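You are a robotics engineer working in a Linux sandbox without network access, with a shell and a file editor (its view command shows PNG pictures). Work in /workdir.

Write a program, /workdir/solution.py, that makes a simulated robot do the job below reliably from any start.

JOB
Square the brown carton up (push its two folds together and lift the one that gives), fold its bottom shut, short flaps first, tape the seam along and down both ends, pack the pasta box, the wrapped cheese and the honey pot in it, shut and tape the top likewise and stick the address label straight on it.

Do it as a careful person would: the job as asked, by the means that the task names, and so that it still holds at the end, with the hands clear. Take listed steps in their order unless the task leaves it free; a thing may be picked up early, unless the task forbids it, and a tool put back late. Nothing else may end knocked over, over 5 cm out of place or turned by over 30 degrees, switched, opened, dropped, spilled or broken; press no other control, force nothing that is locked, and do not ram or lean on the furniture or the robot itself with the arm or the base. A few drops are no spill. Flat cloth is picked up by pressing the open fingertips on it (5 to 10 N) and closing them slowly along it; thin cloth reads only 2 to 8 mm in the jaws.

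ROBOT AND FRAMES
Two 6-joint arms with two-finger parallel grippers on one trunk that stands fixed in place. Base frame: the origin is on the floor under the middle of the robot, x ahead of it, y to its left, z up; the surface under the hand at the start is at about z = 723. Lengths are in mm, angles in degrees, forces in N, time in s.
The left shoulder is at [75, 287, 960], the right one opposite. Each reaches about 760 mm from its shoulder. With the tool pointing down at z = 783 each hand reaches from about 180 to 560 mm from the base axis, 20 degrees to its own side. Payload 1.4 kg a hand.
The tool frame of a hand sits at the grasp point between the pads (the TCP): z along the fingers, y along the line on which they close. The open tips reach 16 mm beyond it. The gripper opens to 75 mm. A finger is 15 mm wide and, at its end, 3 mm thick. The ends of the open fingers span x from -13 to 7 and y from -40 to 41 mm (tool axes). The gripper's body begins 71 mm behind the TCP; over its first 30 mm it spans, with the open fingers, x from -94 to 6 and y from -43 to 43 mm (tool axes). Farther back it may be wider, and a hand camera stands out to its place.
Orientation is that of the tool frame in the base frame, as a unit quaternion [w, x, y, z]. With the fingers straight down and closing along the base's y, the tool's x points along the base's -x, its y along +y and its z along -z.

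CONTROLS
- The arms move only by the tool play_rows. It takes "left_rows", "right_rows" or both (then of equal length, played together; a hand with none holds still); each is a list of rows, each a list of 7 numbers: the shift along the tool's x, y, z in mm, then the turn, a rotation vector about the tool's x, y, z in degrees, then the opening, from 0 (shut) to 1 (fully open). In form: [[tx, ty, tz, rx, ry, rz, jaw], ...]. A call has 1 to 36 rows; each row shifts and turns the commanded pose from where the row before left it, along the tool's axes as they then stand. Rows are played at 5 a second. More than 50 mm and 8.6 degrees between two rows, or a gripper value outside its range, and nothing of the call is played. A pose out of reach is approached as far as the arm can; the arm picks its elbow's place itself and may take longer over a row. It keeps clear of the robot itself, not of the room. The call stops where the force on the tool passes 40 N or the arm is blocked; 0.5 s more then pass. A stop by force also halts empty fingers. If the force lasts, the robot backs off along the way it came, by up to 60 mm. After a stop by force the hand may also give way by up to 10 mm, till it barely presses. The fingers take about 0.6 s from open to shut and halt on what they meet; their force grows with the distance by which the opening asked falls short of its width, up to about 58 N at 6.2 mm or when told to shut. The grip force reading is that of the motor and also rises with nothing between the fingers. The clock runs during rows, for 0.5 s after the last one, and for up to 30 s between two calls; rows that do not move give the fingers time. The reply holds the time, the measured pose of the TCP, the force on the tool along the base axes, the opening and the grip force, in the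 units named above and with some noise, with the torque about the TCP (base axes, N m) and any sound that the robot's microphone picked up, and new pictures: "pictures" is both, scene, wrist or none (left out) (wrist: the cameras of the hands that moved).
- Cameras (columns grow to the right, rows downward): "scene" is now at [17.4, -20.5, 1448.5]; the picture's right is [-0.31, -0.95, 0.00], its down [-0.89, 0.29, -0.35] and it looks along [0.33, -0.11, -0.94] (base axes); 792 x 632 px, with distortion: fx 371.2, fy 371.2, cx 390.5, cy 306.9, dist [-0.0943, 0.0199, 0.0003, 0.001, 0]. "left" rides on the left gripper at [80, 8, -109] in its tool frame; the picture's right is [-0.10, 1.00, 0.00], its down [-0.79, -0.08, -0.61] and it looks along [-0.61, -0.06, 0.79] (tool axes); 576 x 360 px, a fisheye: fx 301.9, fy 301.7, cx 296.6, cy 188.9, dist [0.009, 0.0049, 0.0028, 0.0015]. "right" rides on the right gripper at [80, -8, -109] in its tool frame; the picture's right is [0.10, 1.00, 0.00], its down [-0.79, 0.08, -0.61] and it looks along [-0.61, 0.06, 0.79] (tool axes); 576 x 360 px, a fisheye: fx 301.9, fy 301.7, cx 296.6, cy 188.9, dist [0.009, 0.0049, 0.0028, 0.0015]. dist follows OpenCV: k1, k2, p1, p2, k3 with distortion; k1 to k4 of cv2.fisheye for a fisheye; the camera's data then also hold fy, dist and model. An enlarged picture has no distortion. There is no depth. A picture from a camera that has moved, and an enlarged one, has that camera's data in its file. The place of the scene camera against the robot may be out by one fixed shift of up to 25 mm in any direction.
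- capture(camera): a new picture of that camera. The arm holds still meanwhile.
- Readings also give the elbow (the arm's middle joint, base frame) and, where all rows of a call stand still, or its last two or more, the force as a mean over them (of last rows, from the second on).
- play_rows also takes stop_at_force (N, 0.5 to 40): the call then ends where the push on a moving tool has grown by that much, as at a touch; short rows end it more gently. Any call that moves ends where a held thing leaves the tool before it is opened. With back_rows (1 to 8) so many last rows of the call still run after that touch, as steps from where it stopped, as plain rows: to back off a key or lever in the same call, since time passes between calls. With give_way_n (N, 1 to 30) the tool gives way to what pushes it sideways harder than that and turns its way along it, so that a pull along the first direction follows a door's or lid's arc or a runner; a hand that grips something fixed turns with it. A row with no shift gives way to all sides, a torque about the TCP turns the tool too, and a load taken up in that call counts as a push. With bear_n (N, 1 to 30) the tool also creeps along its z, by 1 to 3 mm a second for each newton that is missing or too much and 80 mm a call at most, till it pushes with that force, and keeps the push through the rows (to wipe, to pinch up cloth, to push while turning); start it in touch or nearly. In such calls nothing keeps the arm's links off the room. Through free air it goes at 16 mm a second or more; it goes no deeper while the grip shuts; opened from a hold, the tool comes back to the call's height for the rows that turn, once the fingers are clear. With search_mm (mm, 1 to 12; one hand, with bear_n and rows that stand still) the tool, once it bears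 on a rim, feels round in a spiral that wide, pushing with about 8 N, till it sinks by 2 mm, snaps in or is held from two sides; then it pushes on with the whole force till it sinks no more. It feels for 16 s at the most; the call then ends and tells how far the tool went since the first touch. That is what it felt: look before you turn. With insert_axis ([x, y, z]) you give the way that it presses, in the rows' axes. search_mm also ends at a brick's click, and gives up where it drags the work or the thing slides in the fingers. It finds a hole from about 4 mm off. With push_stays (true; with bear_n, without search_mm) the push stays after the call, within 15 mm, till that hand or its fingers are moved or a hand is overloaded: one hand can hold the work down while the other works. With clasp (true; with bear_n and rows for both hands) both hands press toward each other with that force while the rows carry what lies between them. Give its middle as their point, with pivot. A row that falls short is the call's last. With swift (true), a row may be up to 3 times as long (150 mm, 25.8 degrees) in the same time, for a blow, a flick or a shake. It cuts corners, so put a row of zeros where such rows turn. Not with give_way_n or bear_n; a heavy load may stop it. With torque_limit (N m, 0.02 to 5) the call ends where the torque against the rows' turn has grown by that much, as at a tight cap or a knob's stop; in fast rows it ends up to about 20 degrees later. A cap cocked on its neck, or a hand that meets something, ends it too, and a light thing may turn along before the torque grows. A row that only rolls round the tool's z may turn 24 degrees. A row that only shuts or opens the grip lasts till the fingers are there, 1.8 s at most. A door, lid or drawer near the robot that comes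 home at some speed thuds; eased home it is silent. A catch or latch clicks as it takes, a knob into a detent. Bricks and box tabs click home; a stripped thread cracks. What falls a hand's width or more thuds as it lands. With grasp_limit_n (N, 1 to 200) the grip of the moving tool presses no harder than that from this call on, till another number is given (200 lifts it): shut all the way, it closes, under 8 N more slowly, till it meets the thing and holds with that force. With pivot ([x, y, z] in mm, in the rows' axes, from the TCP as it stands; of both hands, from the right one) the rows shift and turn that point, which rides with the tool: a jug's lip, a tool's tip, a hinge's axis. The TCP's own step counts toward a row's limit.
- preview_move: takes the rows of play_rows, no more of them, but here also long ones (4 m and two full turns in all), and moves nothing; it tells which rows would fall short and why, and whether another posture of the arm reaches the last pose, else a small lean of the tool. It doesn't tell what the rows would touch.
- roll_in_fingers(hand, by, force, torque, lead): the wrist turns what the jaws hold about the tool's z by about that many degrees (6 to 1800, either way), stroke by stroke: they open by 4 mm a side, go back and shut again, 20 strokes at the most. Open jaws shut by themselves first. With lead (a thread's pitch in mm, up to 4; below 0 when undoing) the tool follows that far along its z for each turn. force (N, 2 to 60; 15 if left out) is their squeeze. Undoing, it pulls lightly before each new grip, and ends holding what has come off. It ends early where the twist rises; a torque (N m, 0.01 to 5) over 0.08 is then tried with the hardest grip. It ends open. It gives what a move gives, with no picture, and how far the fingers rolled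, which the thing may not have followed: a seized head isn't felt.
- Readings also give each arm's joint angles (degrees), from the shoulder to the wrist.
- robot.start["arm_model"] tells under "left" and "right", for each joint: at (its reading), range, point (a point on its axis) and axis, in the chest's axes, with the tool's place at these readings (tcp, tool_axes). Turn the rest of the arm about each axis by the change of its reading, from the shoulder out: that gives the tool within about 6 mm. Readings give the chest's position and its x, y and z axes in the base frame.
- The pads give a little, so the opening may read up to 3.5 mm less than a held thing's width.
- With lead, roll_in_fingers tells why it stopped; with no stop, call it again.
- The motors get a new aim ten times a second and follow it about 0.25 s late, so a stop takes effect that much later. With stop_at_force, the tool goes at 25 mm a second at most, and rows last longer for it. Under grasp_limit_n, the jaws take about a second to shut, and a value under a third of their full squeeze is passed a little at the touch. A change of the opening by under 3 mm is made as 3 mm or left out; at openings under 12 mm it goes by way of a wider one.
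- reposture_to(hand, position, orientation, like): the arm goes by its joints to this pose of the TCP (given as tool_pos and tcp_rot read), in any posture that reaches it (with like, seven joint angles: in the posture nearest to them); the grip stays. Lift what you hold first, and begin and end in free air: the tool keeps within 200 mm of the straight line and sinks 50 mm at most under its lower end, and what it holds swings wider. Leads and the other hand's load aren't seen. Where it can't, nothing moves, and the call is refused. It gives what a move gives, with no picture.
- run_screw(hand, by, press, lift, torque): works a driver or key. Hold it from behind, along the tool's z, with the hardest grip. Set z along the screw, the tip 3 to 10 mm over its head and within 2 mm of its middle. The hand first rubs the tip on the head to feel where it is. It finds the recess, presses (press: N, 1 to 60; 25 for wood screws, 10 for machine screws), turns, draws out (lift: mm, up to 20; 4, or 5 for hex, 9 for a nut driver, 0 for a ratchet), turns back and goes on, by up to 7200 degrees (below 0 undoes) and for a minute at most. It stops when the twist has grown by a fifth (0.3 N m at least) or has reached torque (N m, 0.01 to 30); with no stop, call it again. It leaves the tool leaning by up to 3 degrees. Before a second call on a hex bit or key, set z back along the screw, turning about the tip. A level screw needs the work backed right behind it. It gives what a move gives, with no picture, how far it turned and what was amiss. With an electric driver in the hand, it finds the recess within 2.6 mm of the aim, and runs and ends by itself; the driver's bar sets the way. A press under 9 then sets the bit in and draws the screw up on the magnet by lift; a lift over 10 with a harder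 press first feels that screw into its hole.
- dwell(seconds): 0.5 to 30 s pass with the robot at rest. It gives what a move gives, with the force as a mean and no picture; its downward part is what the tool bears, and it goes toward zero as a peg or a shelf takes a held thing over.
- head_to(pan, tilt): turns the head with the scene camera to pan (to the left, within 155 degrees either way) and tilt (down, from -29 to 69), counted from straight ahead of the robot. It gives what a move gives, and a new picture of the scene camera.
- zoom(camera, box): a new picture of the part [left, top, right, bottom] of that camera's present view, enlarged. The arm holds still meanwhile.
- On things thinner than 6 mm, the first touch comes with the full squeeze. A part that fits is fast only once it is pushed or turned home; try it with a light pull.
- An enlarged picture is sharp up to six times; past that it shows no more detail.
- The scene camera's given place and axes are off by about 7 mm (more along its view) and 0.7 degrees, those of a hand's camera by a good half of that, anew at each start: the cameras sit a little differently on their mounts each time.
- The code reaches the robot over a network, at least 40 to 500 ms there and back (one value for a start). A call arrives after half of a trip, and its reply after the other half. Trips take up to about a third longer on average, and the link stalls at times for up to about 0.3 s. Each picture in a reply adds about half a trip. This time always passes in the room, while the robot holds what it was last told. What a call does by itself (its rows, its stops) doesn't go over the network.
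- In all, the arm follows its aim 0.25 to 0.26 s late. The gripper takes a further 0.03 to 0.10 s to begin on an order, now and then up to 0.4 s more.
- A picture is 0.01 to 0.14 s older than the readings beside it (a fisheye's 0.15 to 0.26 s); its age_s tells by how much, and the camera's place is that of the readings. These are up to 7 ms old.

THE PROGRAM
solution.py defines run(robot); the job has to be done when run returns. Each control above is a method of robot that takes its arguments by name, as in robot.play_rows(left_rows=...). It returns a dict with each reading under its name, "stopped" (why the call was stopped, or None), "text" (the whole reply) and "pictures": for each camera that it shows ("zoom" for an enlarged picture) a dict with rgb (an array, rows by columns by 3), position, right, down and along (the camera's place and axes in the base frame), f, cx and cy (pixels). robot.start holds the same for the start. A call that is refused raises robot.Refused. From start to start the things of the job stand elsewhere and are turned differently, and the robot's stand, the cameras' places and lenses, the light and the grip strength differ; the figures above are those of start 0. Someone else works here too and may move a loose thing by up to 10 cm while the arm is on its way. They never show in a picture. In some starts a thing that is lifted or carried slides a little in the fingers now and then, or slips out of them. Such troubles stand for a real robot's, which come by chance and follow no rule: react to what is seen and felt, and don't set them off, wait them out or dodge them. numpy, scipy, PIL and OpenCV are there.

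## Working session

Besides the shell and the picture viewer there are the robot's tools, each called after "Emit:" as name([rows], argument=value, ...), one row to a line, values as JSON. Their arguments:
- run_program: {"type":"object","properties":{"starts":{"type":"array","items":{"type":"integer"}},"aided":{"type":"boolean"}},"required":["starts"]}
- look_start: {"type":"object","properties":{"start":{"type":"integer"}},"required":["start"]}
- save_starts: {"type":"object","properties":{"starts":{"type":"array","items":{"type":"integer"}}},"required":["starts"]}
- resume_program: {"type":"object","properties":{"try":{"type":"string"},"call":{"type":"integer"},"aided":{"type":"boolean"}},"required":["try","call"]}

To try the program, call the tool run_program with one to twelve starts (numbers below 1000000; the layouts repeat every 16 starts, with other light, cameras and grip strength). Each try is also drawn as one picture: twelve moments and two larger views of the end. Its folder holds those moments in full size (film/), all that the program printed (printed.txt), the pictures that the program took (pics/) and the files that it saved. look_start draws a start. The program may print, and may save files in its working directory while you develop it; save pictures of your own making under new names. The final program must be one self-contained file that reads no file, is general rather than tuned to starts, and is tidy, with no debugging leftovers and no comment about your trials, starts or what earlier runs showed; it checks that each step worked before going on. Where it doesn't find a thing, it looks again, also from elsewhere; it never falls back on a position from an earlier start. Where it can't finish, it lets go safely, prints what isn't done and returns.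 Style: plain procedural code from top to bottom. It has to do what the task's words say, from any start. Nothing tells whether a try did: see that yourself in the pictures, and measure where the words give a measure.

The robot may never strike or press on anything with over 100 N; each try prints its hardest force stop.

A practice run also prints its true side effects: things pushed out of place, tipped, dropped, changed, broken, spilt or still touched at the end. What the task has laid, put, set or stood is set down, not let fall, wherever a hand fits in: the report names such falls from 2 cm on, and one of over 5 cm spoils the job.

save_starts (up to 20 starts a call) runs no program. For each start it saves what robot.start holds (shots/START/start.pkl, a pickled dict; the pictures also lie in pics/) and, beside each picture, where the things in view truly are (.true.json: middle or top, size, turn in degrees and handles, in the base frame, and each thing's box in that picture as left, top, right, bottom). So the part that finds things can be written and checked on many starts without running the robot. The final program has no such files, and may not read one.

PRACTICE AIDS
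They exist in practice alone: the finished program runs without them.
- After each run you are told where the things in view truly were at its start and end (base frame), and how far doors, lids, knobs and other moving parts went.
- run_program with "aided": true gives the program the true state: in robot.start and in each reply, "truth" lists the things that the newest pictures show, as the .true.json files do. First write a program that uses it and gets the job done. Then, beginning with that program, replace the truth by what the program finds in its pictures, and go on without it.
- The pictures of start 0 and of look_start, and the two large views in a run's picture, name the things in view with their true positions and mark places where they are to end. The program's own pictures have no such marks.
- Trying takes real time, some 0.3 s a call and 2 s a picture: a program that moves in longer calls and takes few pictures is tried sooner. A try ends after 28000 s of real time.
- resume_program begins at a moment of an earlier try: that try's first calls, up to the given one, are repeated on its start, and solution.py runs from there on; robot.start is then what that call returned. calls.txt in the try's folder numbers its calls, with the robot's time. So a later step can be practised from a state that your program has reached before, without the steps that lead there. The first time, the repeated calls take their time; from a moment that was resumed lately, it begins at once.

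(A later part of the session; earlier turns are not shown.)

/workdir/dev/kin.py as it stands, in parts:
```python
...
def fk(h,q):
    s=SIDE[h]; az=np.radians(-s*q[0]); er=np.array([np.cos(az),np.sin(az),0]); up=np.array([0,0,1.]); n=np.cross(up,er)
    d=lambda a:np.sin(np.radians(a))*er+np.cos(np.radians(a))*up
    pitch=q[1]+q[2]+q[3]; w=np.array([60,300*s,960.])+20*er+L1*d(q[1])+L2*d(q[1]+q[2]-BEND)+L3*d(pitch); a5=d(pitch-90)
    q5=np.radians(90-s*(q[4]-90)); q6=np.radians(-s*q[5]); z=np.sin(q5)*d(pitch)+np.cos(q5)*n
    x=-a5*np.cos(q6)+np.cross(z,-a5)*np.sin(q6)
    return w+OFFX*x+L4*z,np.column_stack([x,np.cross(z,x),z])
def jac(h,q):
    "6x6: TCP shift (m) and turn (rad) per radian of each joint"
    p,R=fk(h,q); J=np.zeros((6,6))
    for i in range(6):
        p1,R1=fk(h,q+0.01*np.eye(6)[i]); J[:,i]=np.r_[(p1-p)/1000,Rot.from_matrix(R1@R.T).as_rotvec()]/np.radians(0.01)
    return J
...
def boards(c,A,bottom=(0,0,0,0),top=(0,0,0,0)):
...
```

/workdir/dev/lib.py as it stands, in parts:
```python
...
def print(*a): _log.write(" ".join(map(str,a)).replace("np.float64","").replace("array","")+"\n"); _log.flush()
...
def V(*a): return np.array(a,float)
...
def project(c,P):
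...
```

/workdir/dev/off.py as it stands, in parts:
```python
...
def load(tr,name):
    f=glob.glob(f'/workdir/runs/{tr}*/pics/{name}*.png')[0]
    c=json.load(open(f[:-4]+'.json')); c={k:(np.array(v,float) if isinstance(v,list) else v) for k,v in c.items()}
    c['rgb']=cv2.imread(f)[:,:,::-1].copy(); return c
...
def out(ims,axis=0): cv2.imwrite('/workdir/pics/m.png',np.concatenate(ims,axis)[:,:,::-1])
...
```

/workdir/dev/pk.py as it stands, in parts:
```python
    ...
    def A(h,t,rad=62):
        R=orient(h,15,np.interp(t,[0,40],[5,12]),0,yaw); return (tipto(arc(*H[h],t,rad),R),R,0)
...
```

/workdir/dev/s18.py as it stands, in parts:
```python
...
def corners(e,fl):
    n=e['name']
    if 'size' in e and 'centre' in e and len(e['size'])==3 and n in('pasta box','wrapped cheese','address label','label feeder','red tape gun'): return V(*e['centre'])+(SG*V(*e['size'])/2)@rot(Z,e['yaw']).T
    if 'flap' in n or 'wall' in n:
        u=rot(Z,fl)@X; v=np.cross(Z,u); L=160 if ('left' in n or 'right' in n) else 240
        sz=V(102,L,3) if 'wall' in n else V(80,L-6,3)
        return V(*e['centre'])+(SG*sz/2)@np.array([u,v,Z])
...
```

View /workdir/runs/070_start10/film.png

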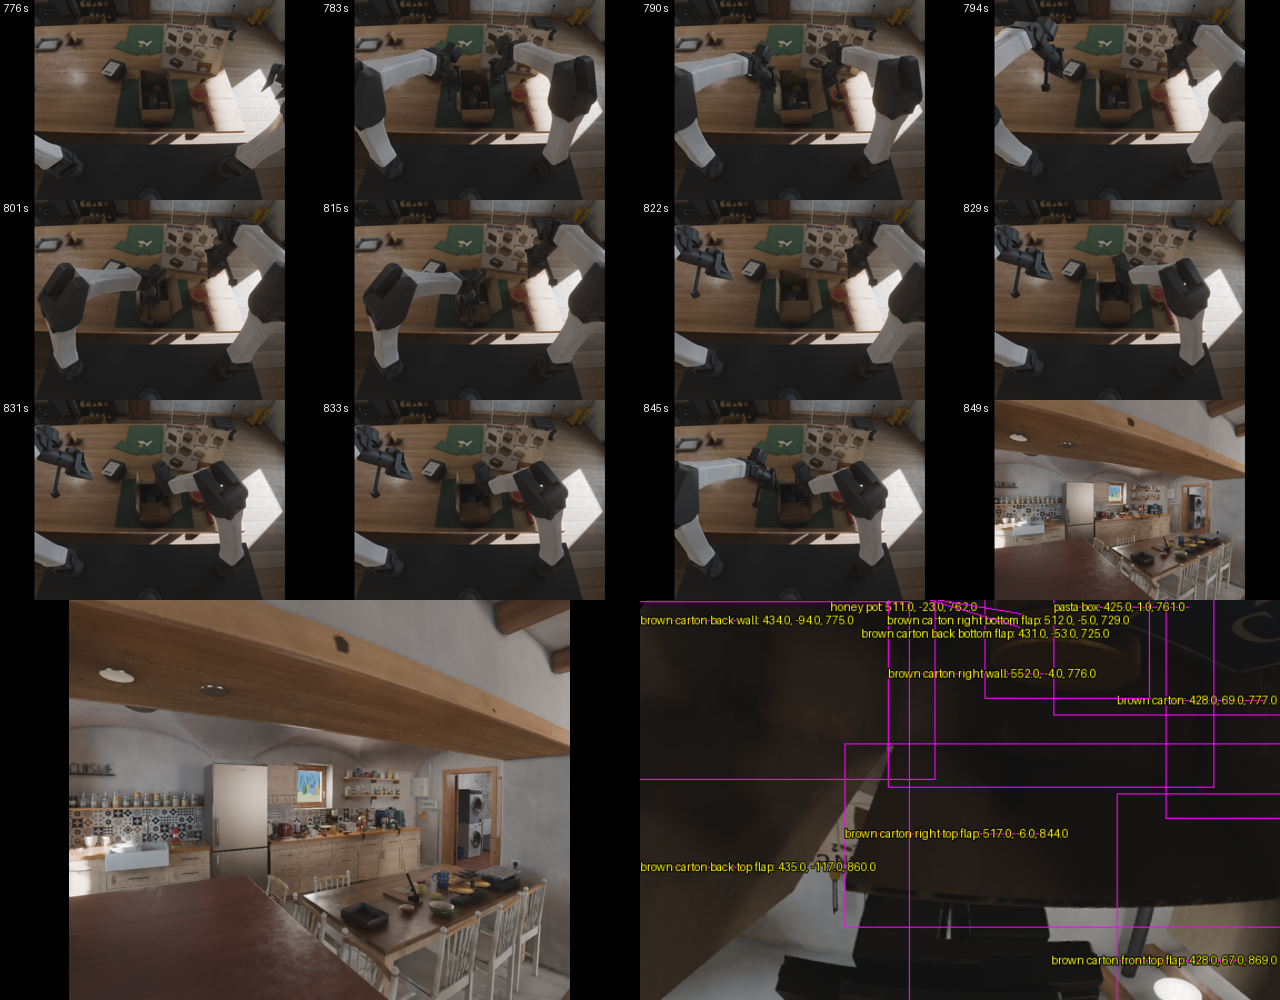

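```bash
cd /workdir/runs; for r in 036 020 045 048; do echo "## $r"; cat ${r}_start*/log.txt | cut -c1-220 | head -c 3200; done
```

```text
## 036
touch 3.1 0.6
h5 l 130.1 -1.1 r -262.1 7.4 tilt -25.1 15.6 F 4 -8 ang 2.0 [-0.3 11.   2. ] 734.0
  F l 125.6 -1.4 r -252.9 11.4 tilt -25.9 16.4 F 21 -30 ang 3.0 [ 1.7 11.4  2. ] 737.0
  up l 125.7 -1.4 r -251.1 30.7 tilt -25.9 16.3 F 20 -30 ang 9.9 [ 1.7 11.4  2. ] 756.0
## 020
[452.  34. 723.] [ 1.  0. -0.]
45 tips [452.4 156.1 724.6] [ 445.6 -171.3  833.2] F [4.4 3.4 2.6] [ 1.4 -8.8  4. ] ang 46.0 [401.  36. 725.]
60 tips [452.4 156.1 724.6] [ 445.2 -136.3  858.5] F [4.4 5.  2.7] [ 1.  -7.9  6.4] ang 61.5 [401.  36. 725.]
75 tips [452.4 156.1 724.6] [ 444.4 -100.   874.2] F [4.2 4.3 2.8] [-1.1 -5.2  5.8] ang 76.9 [401.  36. 726.]
90 tips [452.4 156.1 724.6] [443.4 -61.  879.3] F [3.4 3.8 3. ] [-3.2 -2.9  4. ] ang 92.9 [402.  35. 726.]
100 tips [452.4 156.1 724.6] [443.  -36.3 877.2] F [4.7 5.  2.5] [-7.5 -3.7  2.1] ang 102.9 [402.  35. 726.]
102.5 [9.1 2.7 3.6]
101.7 [6.2 2.2 4.3] [401.  35. 725.]
MARK a100 137
110 tips [442.  -20.8 872.6] F [-7.7 -4.6  2.3] ang 108.3 [401.  35. 725.]
120 tips [441.6   1.9 861.3] F [-8.1 -3.4  3.1] ang 118.6 [401.  35. 725.]
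130 tips [440.8  20.7 846.7] F [-8.1 -3.1  2.4] ang 128.5 [401.  35. 725.]
135 tips [440.6  30.  836.6] F [-7.3 -3.5  2.6] ang 134.1 [401.  35. 725.]
140 tips [439.   33.2 832.6] F [-4.6 -9.  14.3] ang 135.0 [401.  36. 725.]
120 back [442.7  -7.  867.2] F [ 2.   0.8 -3.2] ang 115.7 [401.  36. 725.]
110 back [445.7 -30.5 879.4] F [ 9.1  3.2 -0.5] ang 104.9 [401.  36. 725.]
100 back [447.2 -55.2 885.3] F [ 9.5  2.8 -0.3] ang 95.4 [402.  36. 725.]
90 back [448.3 -80.3 887.9] F [9.9 2.1 0.2] ang 86.1 [402.  36. 725.]
80 back [ 448.9 -104.7  886. ] F [ 8.6  2.1 -0.6] ang 82.2 [402.  36. 725.]
82.0
82.0
MARK end 155
## 045
   wall 92.9 | B lrfb -1 -0 1 0 | T 1 -0 0 0
   wall 92.8 | B lrfb -1 -0 1 1 | T 1 -0 0 0
[501.1  42.1 808. ] 1.1457628381751035
   wall 89.6 | B lrfb -1 -0 1 -1 | T 1 -0 0 0
MARK up 157
[array([417., 110., 901.]), array([ 426., -134.,  901.])] 2.1124112702290994
0 F [-6.3  7.7 -3.2] [-2.4 -4.3 -0.7] [340. -17. 905.] [-0.5  8.1 58.8] [-6.5 -7.  64.5]
   wall 90.0 | B lrfb 9 7 1 -1 | T 1 -0 2 0
14 F [ 5.5 -2.6  7.6] [4.4 0.5 9.8] [341. -17. 905.] [ 1.2 -1.3 56.4] [-5.3  2.8 62.6]
   wall 89.7 | B lrfb 16 14 1 -1 | T 1 -0 0 0
30 F [ 4.9 -1.6  5.6] [5.2 1.4 6.4] [342. -17. 905.] [  2.6 -18.   47.3] [-5.3 19.5 54. ]
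   wall 89.7 | B lrfb 28 26 1 -1 | T 1 -0 0 0
60 F [5.7 0.1 4.9] [ 4.7 -3.7  5.8] [341. -17. 905.] [ -0.9 -27.5  25. ] [-10.2  15.   30.1]
   wall 89.7 | B lrfb 48 30 1 -1 | T 1 -0 0 0
90 F [-0.7  2.8  7. ] [-0.8 -7.4 12.8] [347. -17. 905.] [  4.6 -38.8   3.3] [-6.4 30.2  8.7]
   wall 89.7 | B lrfb 81 92 1 -1 | T 1 -0 -3 5
110 F [ 0.8 -0.1  4.9] [ 0.  -0.5  6. ] [342. -17. 905.] [  7.6 -52.5 -10.6] [-6.1 55.3 -4. ]
   wall 89.8 | B lrfb 100 108 1 -1 | T 1 -0 -0 2
130 F [ 0.2 -2.6  6.3] [0.3 2.7 4.7] [342. -17. 905.] [  7.  -49.8 -24.2] [ -8.8  49.2 -20.1]
   wall 89.8 | B lrfb 116 127 1 -1 | T 1 -0 -0 2
   wall 89.8 | B lrfb 128 145 1 -1 | T 1 -0 -0 2
  free
   wall 89.8 | B lrfb 76 88 1 -1 | T 1 -0 -0 2
MARK short 188
## 048
[array([417., 110., 901.]), array([ 426., -134.,  901.])] 2.1124112702290994
60 F [ 5.6 -1.   4.7] [-0.7 -3.1  2.9] [340. -16. 905.] [  0.5 -43.7  26.7] [-12.   40.2  31.6]
   wall 86.9 | B lrfb 56 58 -0 -1 | T 1 -0 1 0
110 F [-0.2 -0.8  5.5] [-0.2  0.4  4.6] [352. -16. 905.] [  4.8 -53.7 -19.5] [-10.3  51.8 -14.3]
   wall 87.6 | B lrfb 110 119 -1 -1 | T 1 -0 -0 0
140 F [-3.6  0.   2.1] [-3.9  0.5  1.7] [350. -16. 905.] [  0.6 -36.  -42.2] [-13.2  35.3 -37.6]
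   wall 87.6 | B lrfb 142 150 -2 -1 | T 1 -0 1 0
156 F [-3.6  0.   1.6] [-5.9  2.7  6.3] [349. -16. 905.] [ -0.6 -23.5 -50.7] [-13.5  25.8 -43.4]
   wall 87.4 | B lrfb 160 162 -2 -1 | T 1 -0 1 0
   wall 87.2 | B lrfb 163 162 -2 -1 | T 1 -0 0 0
  free
   wall 87.5 | B lrfb 108 109 -2 -1 | T 1 -0 -0 0
   wall 90.3 | B lrfb 99 98 -1 1 | T 1 -0 -2 5
(array([295.,  -6., 901.]), array([538.,   3., 901.]), array([413.,  80., 905.]), array([420., -83., 905.]))
MARK x 188
14 F [-0.7  3.7  2.9] [ 0.5 -3.9  4.7] [413.  78. 905.] [-3.1 -5.5 61.3] [-10.4   7.3  68.8]
   wall 89.3 | B lrfb 99 98 8 7 | T 1 -0 -2 5
40 F [2.5 5.9 6. ] [ 2.  -6.1  6.8] [413.  78. 905.] [ -0.6 -27.4  46. ] [-11.6  27.4  51.8]
   wall 89.3 | B lrfb 99 98 30 27 | T 1 -0 -2 5
70 F [-0.7  6.   7.3] [-1.6 -5.7  8.2] [413.  78. 905.] [  1.1 -49.8  21.7] [-13.3  50.4  30.5]
   wall 89.3 | B lrfb 99 98 65 63 | T 1 -0 -2 5
90 F [-0.8  4.4  7.6] [ 0.4 -5.7  7.6] [413.  78. 905.] [  2.6 -58.    4.2] [-13.8  56.8  11.7]
   wall 89.3 | B lrfb 99 98 85 86 | T 1 -0 -2 5
   wall 89.3 | B lrfb 99 98 87 91 | T 1 -0 -3 7
  free
   wall 89.1 | B lrfb 99 98 51 54 | T 1 -0 -2 6
MARK long 210
```

```bash
cd /workdir/runs; for r in 054 055 058 067 070; do echo "## $r"; cat ${r}_start*/log.txt | grep -v "^   wall" | cut -c1-200 | head -c 2600; done
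```

```text
## 054
w0 s,y,z [145.1  -6.2 -37.8] psi 16 F [-3.7 -0.9 -3.7] carton [416.  68. 905.]
  TEXT 233 heard: rip
w1 s,y,z [135.3  -5.5 -33.8] psi 13 F [-12.2  -2.   -8.1] carton [416.  68. 905.]
w2 s,y,z [134.7  -7.6 -14.3] psi 15 F [ 0.2  0.  -8.3] carton [416.  68. 905.]
w3 s,y,z [128.1  -6.9   8.1] psi 24 F [14.   2.9  0.9] carton [416.  68. 905.]
  TEXT 241 heard: rip, rip
w4 s,y,z [99.2  7.  12.3] psi 29 F [7.5 1.7 3.8] carton [415.  68. 905.]
  TEXT 245 heard: rip
w5 s,y,z [75.1 10.  12.8] psi 35 F [6.6 1.8 3.4] carton [415.  68. 905.]
  TEXT 251 heard: rip, rip
w6 s,y,z [35.8  1.8 12.8] psi 45 F [5.4 0.6 3.6] carton [415.  73. 905.]
  TEXT 255 heard: rip
w7 s,y,z [ 7.5 -1.3 12.9] psi 54 F [5.  0.9 3.1] carton [415.  73. 905.]
MARK mid 259
## 055
  TEXT 261 heard: rip, rip
a s,y,z [-28.1   4.8  13.2] psi 53 F [-5.3 -1.6 -1.2] carton [486.   -8.5 905. ] 0.09
  TEXT 265 heard: rip, rip, rip
b s,y,z [-81.9   1.7  12.9] psi 53 F [-4.2 -1.2  0.7] carton [576.   -4.5 905. ] 0.09
c s,y,z [-82.7   1.3  12.2] psi 53 F [-2.1 -0.8  0.3] carton [576.  -4. 905.] 0.09
MARK end 274
  TEXT 275 heard: rip
d0 s,y,z [-115.3    1.8   12.4] psi 53 F [5.9 0.5 1.1] carton [576.  -4. 905.] 0.09
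d1 s,y,z [-154.5  -14.   -22. ] psi 47 F [ 6.6  2.6 -2.9] carton [576.  -4. 905.] 0.09
d2 s,y,z [-157.6  -15.   -42. ] psi 47 F [-0.4 -0.7 -0.5] carton [576.  -4. 905.] 0.09
d3 s,y,z [-142.   -17.7  -56.9] psi 48 F [-4.4 -1.5 -2.6] carton [576.  -4. 905.] 0.09
d4 s,y,z [-138.6  -17.   -74. ] psi 47 F [-1.4  0.3  0.1] carton [576.  -4. 905.] 0.09
d5 s,y,z [-136.8  -15.9  -88.8] psi 48 F [ 0.  -1.1  0.8] carton [576.  -4. 905.] 0.09
d6 s,y,z [-144.7   -4.5  -73.7] psi 37 F [-8.4 -0.6 -5.6] carton [583.5  -3.5 905. ] 0.11
d7 s,y,z [-158.7  -12.4  -70.2] psi 27 F [-9.2 -1.3 -5.8] carton [596.   2. 905.] 0.09
  TEXT 293 heard: snap
d8 s,y,z [-202.8  -17.7  -65.8] psi 30 F [ 6.9  1.9 -2.1] carton [596.   2. 905.] 0.09
## 058
  TEXT 275 heard: rip
last [-132.3    5.3    2.6] psi 52 F [2.3 1.8 1.3] carton [576.  -4. 905.] 0.09
hold #277 l p [582.4  15.5 911.7] d [ 8.7 -2.1 10.8] dR [-1.  -2.6  0.2] F [-0.1  0.2  5.6] gap 59.7
free [-152.5  -10.9  -27.3] psi 63 F [ 6.1  2.5 -2. ] carton [576.   -4.5 905. ] 0.09
free [-149.5    0.4  -30.2] psi 63 F [-4.8 -4.4 -4.1] carton [576.   -4.5 905. ] 0.09
free [-144.6    0.1  -24.8] psi 64 F [-5.9 -2.7 -4.7] carton [576.   -4.5 905. ] 0.09
press [-140.3    1.4  -35. ] psi 61 F [-8.2 -2.2 -4.2] carton [578.   -4.5 905.5] 0.09
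press [-137.8   15.5  -32.3] psi 60 F [-9.7 -3.5 -5.5] carton [588.   -6.5 907.5] 0.13
  TEXT 288 heard: rip
press [-136.3   13.1  -24.4] psi 60 F [-9.2 -1.4 -5.4] carton [609.5  -6.5 906.5] 0.18
press [-137.     5.   -52.3] psi 60 F [-2.3  0.7  0.6] carton [609.   -7.  905.5] 0.19
press [-136.5    6.1   -7.4] psi 60 F [-2.1  2.8 -9.7] carton [609.5  -6.5 906.5] 0.19
press [-137.1    0.5  -21.4] psi 60 F [-2.4  0.3  0.7] carton [609.5  -7.  905.5] 0.19
free [-165.1    2.7  -29.5] psi 76 F [-0.7 -0.8  1.8] carton [603.5  -7.  905. ] 0.19
free [-144.8   -5.4  -27.3] psi 76 F [-6.  -1.1 -0.5] carton [603.5  -7.  905. ] 0.19
free [-146.8    4.1  -27.4] psi 76 F [-3.3 -2.7  0.8] carton [603.5  -7.  905. ] 0.19
press [-136.2    6.5  -25.2] psi 76 F [-6.5 -2.5 -1. ] carton [605.5  -7.  905. ] 0.19
press [-136.2   11.2  -24.6] psi 76 F [-9.3 -1.8 -2. ] carton [614.   -6.5 906.5] 0.21
press [-137.1    7.4  -16.3] psi 76 F [-10.2  -1.8  -1.2] carton [637.   -3.5 905.5] 0.25
press [-137.9   -1.   -50.1] psi 74 F [-2.2  1.3  1.6] carton [636.   -3.5 905.5] 0.25
press [-129.6   -2.7    7.4] psi 78 F [  1.    0.4 -10.2] carton [633.   -3.5 905. ] 0.26
  TEXT 315 heard: rip
press [-128.6    3.6    5.8] psi 80 F [-2.5 -2.1  4.4] carton [635.   -3.5 905. ] 0.26
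MARK wall 320
## 067
  !! arms -11 at row 9 of 10 call 337
sq (([625.5,   0.5, 854.5]), (14.1), (0.0), ([ -0.1,   0. , -10. ]))
sq #338 l p [476.9  21.2 866. ] d [ -9.8  37.8 -33. ] dR [9.2 5.1 5.9] F [ 3.   7.8 -2.7] gap 75.1
sq #338 r p [511.4 -78.9 866.2] d [ 21.1 -25.3  -9.9] dR [-4.8 -2.3 -7.6] F [  2.6 -13.4   1.8] gap 73.9
  !! arms -11 at row 2 of 7 call 339
0.35 (([625.5,   0. , 878. ]), (9.1), (0.0), ([-2.7, -0.4, -9.6]))
  !! arms -11 at row 5 of 6 call 341
0.7 (([610. ,  -0.5, 897. ]), (5.3), (-0.7), ([-5.2, -0.6, -8.5]))
  !! arms -14 at row 4 of 5 call 343
1 (([596.8,  -2.8, 925.5]), (1.4), (-3.1), ([-6.8, -0.6, -7.4]))
  !! arms -14 at row 0 of 9 call 347
air (([524.5,  17.5, 893.8]), (2.9), (12.3), ([-10. ,  -0.5,   0.2]))
  !! arms -14 at row 8 of 9 call 349
down (([511.5, -16. , 848. ]), (9.5), (-0.7), ([-9.9, -1.7,  0.2]))
dn #350 l p [497.8  49.7 975.6] d [ -8.5  28.3 -20.8] dR [8.8 3.8 1.9] F [9.4 8.2 9.1] gap 75.1
dn #350 r p [503.4 -59.3 985.5] d [ -2.9 -37.9 -10.9] dR [-9.6  1.2 -3.3] F [  0.5 -18.   11.9] gap 73.9
  !! arms -13 at row 1 of 12 call 353
free [513.5 -10.5 846.5] 8.8
MARK side 357
(([513.5, -10.5, 846.5]), (8.8), (0.3), ([-9.9, -1.5,  0. ]))
pinch 2.9 (([526.8,  -7.8, 851.5]), (9.5), (-0.7), ([-9.8, -1.6,  1.1]))
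(([445.2, -12. , 867.8]), (5.3), (-2.4), ([-6.8, -0.3,  7.4]))
(([435.5, -12.5, 795.8]), (1.7), (-1.7), ([-1.4,  0.3,  9.9]))
(([424. , -12.2, 780.2]), (1.4), (-1.7), ([-0.2,  0.3, 10. ]))
(([425. , -12.8, 777. ]), (1.4), (-1.0), ([ 0. ,  0.2, 10. ]))
MARK up 379
## 070
spread (-5, 10, 20) (([429.8, -20.5, 777. ]), (3.2)) [ 6.5 -7.4 -0.3] [-3.6  5.1 24.1]
spread (30, 40) (([429.8, -20.5, 777. ]), (3.2)) [ 3.  -6.6  6.9] [-3.6 -3.7 33.5]
MARK spread 466
[309. -22. 823.] [552.  -5. 823.] [428.  68. 829.] [433. -95. 826.] 4.00182658010981
(0, 15, 30) (([430.5, -12.8, 776.8]), (1.7)) [-7.1  3.3  1.4]
(45, 60, 75) (([430.5, -12.8, 776.8]), (1.7)) [-5.1  2.9  4.8]
(90, 104) (([430.5, -12.8, 776.8]), (1.7)) [-0.2  0.   6.2]
MARK near 481
(30, 54, 42, 2) (([430.5, -12.5, 776.5]), (1.7)) [8.6 4.8 3.2]
(75, 44, 47, 4) (([430.5, -12.5, 776.5]), (1.7)) [4.5 1.  9.3]
(90, 44, 52, 5) (([430.5, -12.5, 776.5]), (1.7)) [ 1.1  0.1 14.4]
(102, 44, 54, 7) (([430.5, -12.5, 776.5]), (1.7)) [-5.1 -3.  22.1]
bridge #491 r p [525.9 -44.6 848.8] d [40.7  6.1 40.7] dR [  4.4 -10.7  -3.2] F [-5.1 -3.  22.1] gap 0.0
MARK bridge 494
20 (([430.8, -12.5, 776.5]), (1.7)) [ 1.7 13.1 10.3] [-3.7 -2.8 20.6]
44 (([431. , -12.8, 776.5]), (2.1)) [-1.9 24.3 21.2] [-2.9 -2.6 21.3]
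  TEXT 501 stopped in row 4 (left hand): the force on the tool passed its limit at 41 N (the readings are from after the stop); the commanded pose is now the measured one
ABORT force 501
```

```bash
cd /workdir/dev; cat > v3.py <<'E'
exec(open('/workdir/dev/off.py').read())
rows=[]
for name,pic in (('pasta box','005'),('wrapped cheese','005'),('address label','005'),('honey pot','006')):
    ims=[]
    for st in (0,1,3,6,9,11,13,14):
        tr=f'06{4+st//8}_start{st}'; TR=pickle.load(open(f'/workdir/runs/{tr}/D.pkl','rb'))['truth']; c=load(tr,pic+'_zoom')
        P=V(*TR[name]['centre']); u,v=project(c,P); w=110*c['f']/np.linalg.norm(P-c['position'])
        ims.append(cv2.resize(cv2.getRectSubPix(c['rgb'],(int(2*w),int(2*w)),(float(u),float(v))),(200,200),interpolation=cv2.INTER_AREA))
    rows.append(np.concatenate(ims,1))
out([(255*(r/255.)**0.75).astype(np.uint8) for r in rows])
E
python3 v3.py
```

```text
(no output)
```

View /workdir/pics/m.png

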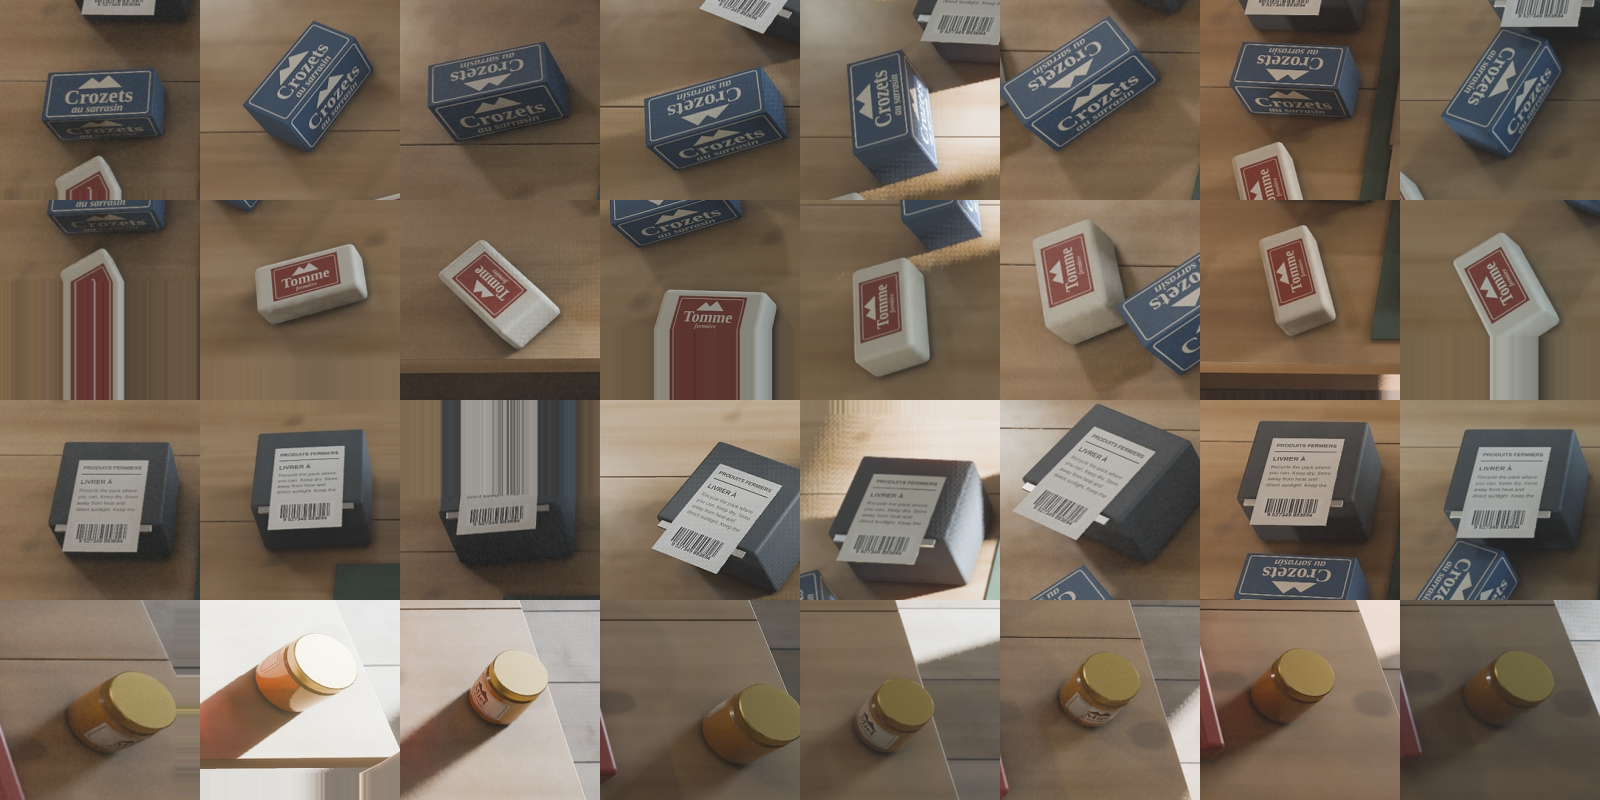

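```bash
mkdir -p /workdir/src && cd /workdir/src && cat > a_geometry.py <<'E'
"""Squares up, shuts, tapes, packs and labels a carton with two arms.

Lengths are in mm, angles in degrees and forces in N. All places are in the frame in which the
scene camera and both arms are brought to agree at the start; it lies close to the base frame.
"""
import cv2
import numpy as np
from scipy.optimize import least_squares
from scipy.spatial.transform import Rotation

X, Y, Z = np.eye(3)
SIDE = {"left": 1, "right": -1}
OTHER = {"left": "right", "right": "left"}
TABLE_Z, MAT_Z = 720.0, 723.0


class Trouble(Exception):
    """A step did not go as it should."""


# ---------------------------------------------------------------- geometry

def vec(*values):
    return np.array(values, float)


def norm(v):
    return np.linalg.norm(v, axis=-1)


def unit(v):
    return v / norm(v)


def sin(angle):
    return np.sin(np.radians(angle))


def cos(angle):
    return np.cos(np.radians(angle))


def heading(v):
    return np.degrees(np.arctan2(v[1], v[0]))


def wrapped(angle, period=360):
    return (angle + period / 2) % period - period / 2


def turn(vector):
    """The rotation matrix of a rotation vector."""
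    return cv2.Rodrigues(np.radians(vector))[0]


def turn_of(matrix):
    """The rotation vector of a rotation matrix."""
    return np.degrees(Rotation.from_matrix(matrix).as_rotvec())


def frame(z, y):
    """Axes with the given z, and with y as near as it can be to the given one."""
    z = unit(z)
    y = unit(y - z * (z @ y))
    return np.column_stack([np.cross(y, z), y, z])


def pointing(hand, pitch=0, roll=0, spin=0, yaw=0):
    """Tool axes: from straight down, pitched ahead, rolled to the middle and spun about the fingers."""
    s = SIDE[hand]
    return turn(Z * yaw) @ turn(-X * s * roll) @ turn(-Y * pitch) @ frame(-Z, Y) @ turn(-Z * s * spin)


def block(low, high):
    """An upright solid between two corners. A solid is its middle, its axes and its half sizes."""
    low, high = vec(*low), vec(*high)
    return (low + high) / 2, np.eye(3), (high - low) / 2


def gap_to_solids(balls, solids):
    middle, axes, half = (np.array(part) for part in zip(*solids))
    beyond = np.abs((balls[None, :, :3] - middle[:, None]) @ axes) - half[:, None]
    return (norm(np.maximum(beyond, 0)) + np.minimum(beyond.max(2), 0) - balls[:, 3]).min()


def gap_to_balls(a, b):
    return (norm(a[:, None, :3] - b[None, :, :3]) - a[:, None, 3] - b[None, :, 3]).min()


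def carried(balls, place, axes):
    """Balls (x, y, z, radius) that are given in a frame of their own, set at its place."""
    return np.column_stack([place + balls[:, :3] @ axes.T, balls[:, 3]])


# ---------------------------------------------------------------- the arms

LOWEST = vec(-148, -88, 2, -88, 2, -118)
HIGHEST = vec(173, 118, 175, 88, 178, 118)
STIFFNESS = vec(300, 200, 210, 12.5, 12.9, 9.7)  # N m per radian
ROOT = {hand: vec(60, 300 * s, 960) for hand, s in SIDE.items()}
SHOULDER, UPPER_ARM, FOREARM, WRIST, BEND = 20.0, 264.0, 252.2, 74.0, 13.76
WRIST_TO_TCP = vec(44, 0, 166.6)
TCP, TIP = vec(0, 0, 0), vec(-1, 0, 16)
JAW_SPAN = 75.0


def chain(hand, q):
    """For joint angles q: the TCP, the tool's axes, a point on each joint's axis, and these axes."""
    s = SIDE[hand]
    out = vec(cos(q[0]), -s * sin(q[0]), 0)
    across = vec(-out[1], out[0], 0)
    pitch = q[1] + q[2] + q[3]
    upper, fore, last, fifth = (sin(a) * out + cos(a) * Z for a in (q[1], q[1] + q[2] - BEND, pitch, pitch - 90))
    shoulder = ROOT[hand] + SHOULDER * out
    elbow = shoulder + UPPER_ARM * upper
    knuckle = elbow + FOREARM * fore
    wrist = knuckle + WRIST * last
    z = sin(q[4]) * last - s * cos(q[4]) * across
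    side = sin(q[4]) * across + s * cos(q[4]) * last
    axes = np.column_stack([-fifth * cos(q[5]) - s * side * sin(q[5]), side * cos(q[5]) - s * fifth * sin(q[5]), z])
    points = np.array([ROOT[hand], shoulder, elbow, knuckle, wrist, wrist])
    return wrist + axes @ WRIST_TO_TCP, axes, points, np.array([-s * Z, across, across, across, s * fifth, -s * z])


def joints_for(hand, place, axes):
    """The joint angles, elbow up, for a pose of the TCP."""
    s = SIDE[hand]
    wrist = place - axes @ WRIST_TO_TCP - ROOT[hand]
    bearing = heading(wrist)
    out = vec(cos(bearing), sin(bearing), 0)
    z = axes[:, 2]
    pitch = wrapped(heading((z[2], z @ out)) - 135) + 135
    fifth = sin(pitch) * Z - cos(pitch) * out
    ahead, up = norm(wrist[:2]) - SHOULDER - WRIST * sin(pitch), wrist[2] - WRIST * cos(pitch)
    stretch = (ahead ** 2 + up ** 2 - UPPER_ARM ** 2 - FOREARM ** 2) / (2 * UPPER_ARM * FOREARM)
    elbow = np.degrees(np.arccos(np.clip(stretch, -1, 1)))
    shoulder = heading((up, ahead)) - heading((UPPER_ARM + FOREARM * cos(elbow), FOREARM * sin(elbow)))
    swing = np.degrees(np.arcsin(np.clip(z[1] * out[0] - z[0] * out[1], -1, 1)))
    spin = heading((-fifth @ axes[:, 0], fifth @ axes[:, 1]))
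    return vec(-s * bearing, shoulder, elbow + BEND, pitch - shoulder - elbow - BEND, 90 + s * swing, -s * spin)


def levers(hand, q, at):
    """How far the tool's point `at` goes for a radian of each joint."""
    place, axes, points, joint_axes = chain(hand, q)
    return np.cross(joint_axes, place + axes @ at - points)


def spare(hand, q):
    """About how many degrees are left to the joints' limits, to full stretch and to the trunk."""
    wrist = chain(hand, q)[2][3:5]
    to_trunk = np.hypot(np.maximum(wrist[:, 0], 0), np.maximum(np.abs(wrist[:, 1]) - 170, 0)).min()
    return min((q - LOWEST).min(), (HIGHEST - q).min(), q[2] - BEND - 12, q[1] + 45, (to_trunk - 195) / 3)


def hand_balls(hand, jaw):
    """Balls that fill the hand, in its own frame; the first three are its camera."""
    s = SIDE[hand]
    balls = [(85, 8 * s, -122, 22), (45, 4 * s, -128, 8), (10, 2 * s, -130, 8), (-44, 0, -135, 31), (-78, 0, -110, 18)]
    balls += [(x, y, -86, 20) for x in (-76, -44, -12) for y in (-25, 25)]
    finger = ((-1, 1, 10, 6), (-4, 3, -4, 8), (-4, 6, -22, 10), (-22, 6, -28, 10), (-6, 10, -44, 13),
              (-36, 10, -46, 13), (-6, 13, -62, 14), (-42, 13, -64, 14), (-80, 13, -66, 14))
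    return np.array(balls + [(x, k * (jaw / 2 + y), z, r) for x, y, z, r in finger for k in (-1, 1)], float)


def arm_balls(hand, q):
    """Balls that fill the arm's links."""
    _, _, points, axes = chain(hand, q)
    _, shoulder, elbow, knuckle, wrist, _ = points
    fifth = SIDE[hand] * axes[4]
    bulge = elbow + 60 * turn(axes[1] * (q[1] + q[2] - 90)) @ Z
    balls = [(*p, 42) for p in np.linspace(shoulder, elbow, 6)[1:]] + [(*p, 36) for p in np.linspace(bulge, knuckle, 7)]
    return np.array(balls + [(*knuckle, 45), (*(knuckle + wrist) / 2 + 35 * fifth, 38), (*wrist + 50 * fifth, 38), (*wrist, 36)])


E
cat > b_motion.py <<'E'
# ---------------------------------------------------------------- moving

LINK = {"robot": None, "reading": None, "heard": []}
WORLD = {"scene": (np.eye(3), np.zeros(3)), "mat": None, "carton": None, "things": {}}
ARM = {hand: {} for hand in SIDE}


def call(name, **arguments):
    """Uses one of the robot's controls, and keeps its readings and what it heard."""
    try:
        reply = getattr(LINK["robot"], name)(**arguments)
    except LINK["robot"].Refused as refusal:
        raise Trouble(f"{name} was refused: {refusal}")
    if "left_tool_pos" in reply:
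        LINK["reading"] = reply
    for line in reply["text"].splitlines():
        if line.startswith("heard:"):
            LINK["heard"] += [sound.strip() for sound in line[6:].split(",")]
    return reply


def read_pose(hand):
    w, x, y, z = LINK["reading"][hand + "_tcp_rot"]
    return vec(*LINK["reading"][hand + "_tool_pos"]), Rotation.from_quat([x, y, z, w]).as_matrix()


def read_joints(hand):
    return joints_for(hand, *read_pose(hand))


def read_gap(hand):
    return LINK["reading"][hand + "_finger_gap"]


def true_pose(hand, q, errors=None):
    """Where the tool is when the joints read q. Errors: six of the joints, then shift and tilt of the root."""
    errors = ARM[hand]["errors"] if errors is None else errors
    place, axes = chain(hand, q + errors[:6])[:2]
    tilt = turn(vec(*errors[9:11], 0))
    return ROOT[hand] + errors[6:9] + tilt @ (place - ROOT[hand]), tilt @ axes


def pose_of(hand):
    return true_pose(hand, read_joints(hand))


def where(hand, at=TIP):
    place, axes = pose_of(hand)
    return place + axes @ at


def way(place, axes, jaw=None, at=TIP, push=np.zeros(3)):
    """A way point: the tool's point `at` is at the place and pushes with a force; the jaws' gap is in mm."""
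    return {"place": place, "axes": axes, "jaw": jaw, "at": at, "push": push}


def shifted(point, shift=np.zeros(3), **changes):
    return {**point, "place": point["place"] + shift, **changes}


def aim(hand, shift=np.zeros(3), **changes):
    """The way point that the hand was last sent to, with changes."""
    return shifted(ARM[hand]["aim"], shift, **changes)


def joints_at(hand, point):
    """What the joints read at a way point."""
    errors = ARM[hand]["errors"]
    untilt = turn(vec(*errors[9:11], 0)).T
    place = point["place"] - point["axes"] @ point["at"] - ROOT[hand] - errors[6:9]
    return joints_for(hand, ROOT[hand] + untilt @ place, untilt @ point["axes"]) - errors[:6]


def way_at(hand, q, jaw, at=TIP):
    place, axes = true_pose(hand, q)
    return way(place + axes @ at, axes, jaw, at)


def command_for(hand, point):
    """The joint angles to ask for: the soft joints must be led by what they bear."""
    arm = ARM[hand]
    q = joints_at(hand, point)
    torque = levers(hand, q, point["at"]) @ point["push"]
    if arm["load"]:
        torque += levers(hand, q, arm["load"]["middle"]) @ Z * arm["load"]["weight"]
    wanted = q + np.degrees(torque / 1000 / STIFFNESS) + arm["trim"]
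    q = np.clip(wanted, LOWEST + 0.7, HIGHEST - 0.7)
    lever = levers(hand, q, point["at"])
    q[:3] += np.linalg.lstsq(lever[:3].T, (wanted - q) @ lever, rcond=0.05)[0]
    return q


def take_over(hand):
    """Goes on from where the hand is, as the robot does at the start and after a stop."""
    arm = ARM[hand]
    arm["sent"] = read_pose(hand)
    arm["aim"] = way_at(hand, read_joints(hand), arm["aim"]["jaw"], arm["aim"]["at"])


def rows_for(hand, points):
    """Rows, each with the pose that it asks for, one list of them for each way point."""
    place, axes = ARM[hand]["sent"]
    for point in points:
        new_place, new_axes = chain(hand, command_for(hand, point))[:2]
        shift, twist = new_place - place, turn_of(axes.T @ new_axes)
        yield place, axes, shift, twist, float(np.clip(point["jaw"] / JAW_SPAN, 0, 1))
        place, axes = new_place, new_axes
    ARM[hand]["sent"], ARM[hand]["aim"] = (place, axes), point


def play(paths, rest=0, **options):
    """Plays lists of way points, one a row, for one hand or both, and waits for `rest` seconds."""
    steps = {hand: list(rows_for(hand, points + points[-1:] * round(5 * rest))) for hand, points in paths.items()}
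    rows = {hand: [] for hand in paths}
    for together in zip(*steps.values()):
        parts = int(max(max(norm(step[2]) / 48, norm(step[3]) / 8.3) for step in together)) + 1
        for hand, (_, axes, shift, twist, jaw) in zip(paths, together):
            for k in range(parts):
                along = (axes @ turn(twist * k / parts)).T @ shift
                rows[hand].append([*map(float, along / parts), *map(float, twist / parts), jaw])
    for first in range(0, len(rows[hand]), 36):
        reply = call("play_rows", **{hand + "_rows": rows[hand][first:first + 36] for hand in paths}, **options)
        if reply["stopped"] or "out of reach" in reply["text"]:
            for hand in paths:
                take_over(hand)
            raise Trouble(reply["stopped"] or "a pose was out of reach")


def move(paths, mm=20, deg=5, **options):
    """Moves one hand or both straight through their way points, by at most mm and deg a row."""
    last = {hand: ARM[hand]["aim"] for hand in paths}
    fine = {hand: [] for hand in paths}
    for together in zip(*paths.values()):
        legs = {}
        for hand, b in zip(paths, together):
            a = last[hand]
            a = shifted(a, a["axes"] @ (b["at"] - a["at"]), at=b["at"])
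            last[hand] = b = {**b, "jaw": a["jaw"] if b["jaw"] is None else b["jaw"]}
            legs[hand] = a, b, turn_of(a["axes"].T @ b["axes"])
        count = max(max((norm(b["place"] - a["place"]) + 2 * norm(b["push"] - a["push"])) / mm, norm(twist) / deg)
                    for a, b, twist in legs.values())
        for t in np.linspace(0, 1, int(count + 2 - 1e-6) if count > 1 else 2)[1:]:
            for hand, (a, b, twist) in legs.items():
                blend = {key: a[key] + (b[key] - a[key]) * t for key in ("place", "jaw", "push")}
                fine[hand].append({**b, **blend, "axes": a["axes"] @ turn(twist * t)})
    play(fine, **options)


def wait(seconds):
    while seconds > 0:
        call("dwell", seconds=float(np.clip(seconds, 0.5, 30)))
        seconds -= 30


def settle(*hands, within=1.0):
    """Brings free hands to their aim: what the joints fall short by is added to the command."""
    for _ in range(4):
        if all(norm(where(hand, aim(hand)["at"]) - aim(hand)["place"]) < within for hand in hands):
            return
        for hand in hands:
            short = joints_at(hand, aim(hand)) - read_joints(hand)
            ARM[hand]["trim"] = np.clip(ARM[hand]["trim"] + 0.8 * short, -6, 6)
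        play({hand: [aim(hand)] for hand in hands}, rest=0.6)


def body_balls(hand, q, jaw):
    """Balls that fill the hand, what it holds and the arm."""
    own = [hand_balls(hand, jaw)] + ([ARM[hand]["load"]["balls"]] if ARM[hand]["load"] else [])
    return np.vstack([carried(np.vstack(own), *true_pose(hand, q)), arm_balls(hand, q)])


def obstacles():
    """Solids that a hand on its way keeps clear of; whatever stands behind the mat is one wall."""
    mat = WORLD["mat"] if WORLD["mat"] is not None else vec(420, 0, 0)
    solids = [block((mat[0] - 185, -700, 0), (1200, 900, MAT_Z if WORLD["things"] else 800)),
              block((max(mat[0] + 180, 605), -700, 0), (1200, mat[1] + 10, 1000)),
              block((mat[0] + 180, -700, 0), (1200, mat[1] - 100, 1000))]
    if WORLD["carton"]:
        solids += list(boards(WORLD["carton"]).values())
    return solids + [solid for thing in WORLD["things"].values() for solid in thing["solids"]]


def room_for(hand, jaw):
    """A function that tells how much room (mm) the arm has at given joint angles."""
    solids, other = obstacles(), OTHER[hand]
    other_arm = body_balls(other, read_joints(other), read_gap(other))

    def room(q):
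        balls = body_balls(hand, q, jaw)
        return min(gap_to_solids(balls, solids), gap_to_balls(balls, other_arm), 20 + 4 * spare(hand, q))
    return room


def route(hand, corners, pace):
    """Joint angles, one set a row, that ease from corner to corner."""
    path = []
    for a, b in zip(corners, corners[1:]):
        poses = [chain(hand, q)[:2] for q in np.linspace(a, b, 5)]
        length = sum(max(norm(p1 - p0) / 36, norm(turn_of(r0.T @ r1)) / 6.5) for (p0, r0), (p1, r1) in zip(poses, poses[1:]))
        t = np.linspace(0, 1, int(1.25 * length / pace) + 3)[1:]
        path += list(a + np.outer(t - 0.3 * np.sin(2 * np.pi * t) / (2 * np.pi), b - a))
    return path


def travel(hand, point, rest=0.6):
    """Takes a hand through free air to a way point, round whatever stands between."""
    jaw = aim(hand)["jaw"] if point["jaw"] is None else point["jaw"]
    start, end = (np.clip(joints_at(hand, p), LOWEST, HIGHEST) for p in (aim(hand), point))
    room = room_for(hand, max(jaw, read_gap(hand)))
    ends = [(chain(hand, q)[0], room(q)) for q in (start, end)]
    load = ARM[hand]["load"]

    def lack(q):
        place, axes = chain(hand, q)[:2]
        wanted = min(22, *(there - 3 + 0.15 * norm(place - end_place) for end_place, there in ends))
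        lean = np.degrees(np.arccos(np.clip(axes[2] @ load["up"], -1, 1))) - 40 if load and "up" in load else 0
        return max(wanted - room(q), lean)

    dice = np.random.default_rng(0)
    best, least = None, np.inf
    for attempt in range(600):
        stops = np.linspace(start, end, 2 + (attempt > 0) + (attempt > 150))
        stops[1:-1] += dice.normal(size=stops[1:-1].shape) * min(6 + attempt / 5, 30)
        path = route(hand, stops, 0.65 if load else 1)
        worst = 0
        for k in dice.permutation(len(path)):
            worst = max(worst, lack(path[k]))
            if worst >= least:
                break
        if worst < least:
            best, least = path, worst
        if least <= 0:
            break
    if least > 15:
        raise Trouble(f"the {hand} arm finds no way")
    ARM[hand]["trim"] = np.zeros(6)
    play({hand: [way_at(hand, q, jaw) for q in best[:-1]] + [{**point, "jaw": jaw}]}, rest=rest)


def park(*hands):
    """Takes the hands out to the sides, clear of the scene camera's view."""
    for hand in hands or SIDE:
        point = way(vec(330, 520 * SIDE[hand], 1000), pointing(hand, 10, yaw=35 * SIDE[hand]))
        if norm(aim(hand)["place"] - point["place"]) > 1:
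            travel(hand, point, rest=0)


E
cat > /workdir/dev/k1.py <<'E'
import numpy as np,time
G={}; exec(open('/workdir/src/a_geometry.py').read(),G)
exec(open('/workdir/dev/kin.py').read())
rng=np.random.default_rng(0)
for h in SIDE:
    for i in range(3):
        q=np.array([20,20,80,50,90,0])+rng.normal(size=6)*20; p,R=fk(h,q); p1,R1,P,A=G['chain'](h,q)
        J=jac(h,q); print(abs(p-p1).max().round(6),abs(R-R1).max().round(6),abs(G['joints_for'](h,p,R)-q).max().round(6),abs(G['levers'](h,q,np.zeros(3)).T/1000-J[:3]).max().round(4),abs(A.T-J[3:]).max().round(4),abs(G['arm_balls'](h,q)[5:]-arm_balls(h,p,R)[5:16]).max().round(3))
t=time.time()
for i in range(200): G['chain'](h,q)
print((time.time()-t)/200)
E
python3 /workdir/dev/k1.py
```

```text
0.0 0.0 0.0 0.0 0.0 0.0
0.0 0.0 0.0 0.0 0.0 0.0
0.0 0.0 0.0 0.0 0.0 0.0
0.0 0.0 0.0 0.0 0.0 0.0
0.0 0.0 0.0 0.0 0.0 0.0
0.0 0.0 0.0 0.0 0.0 0.0
5.296945571899414e-05
```

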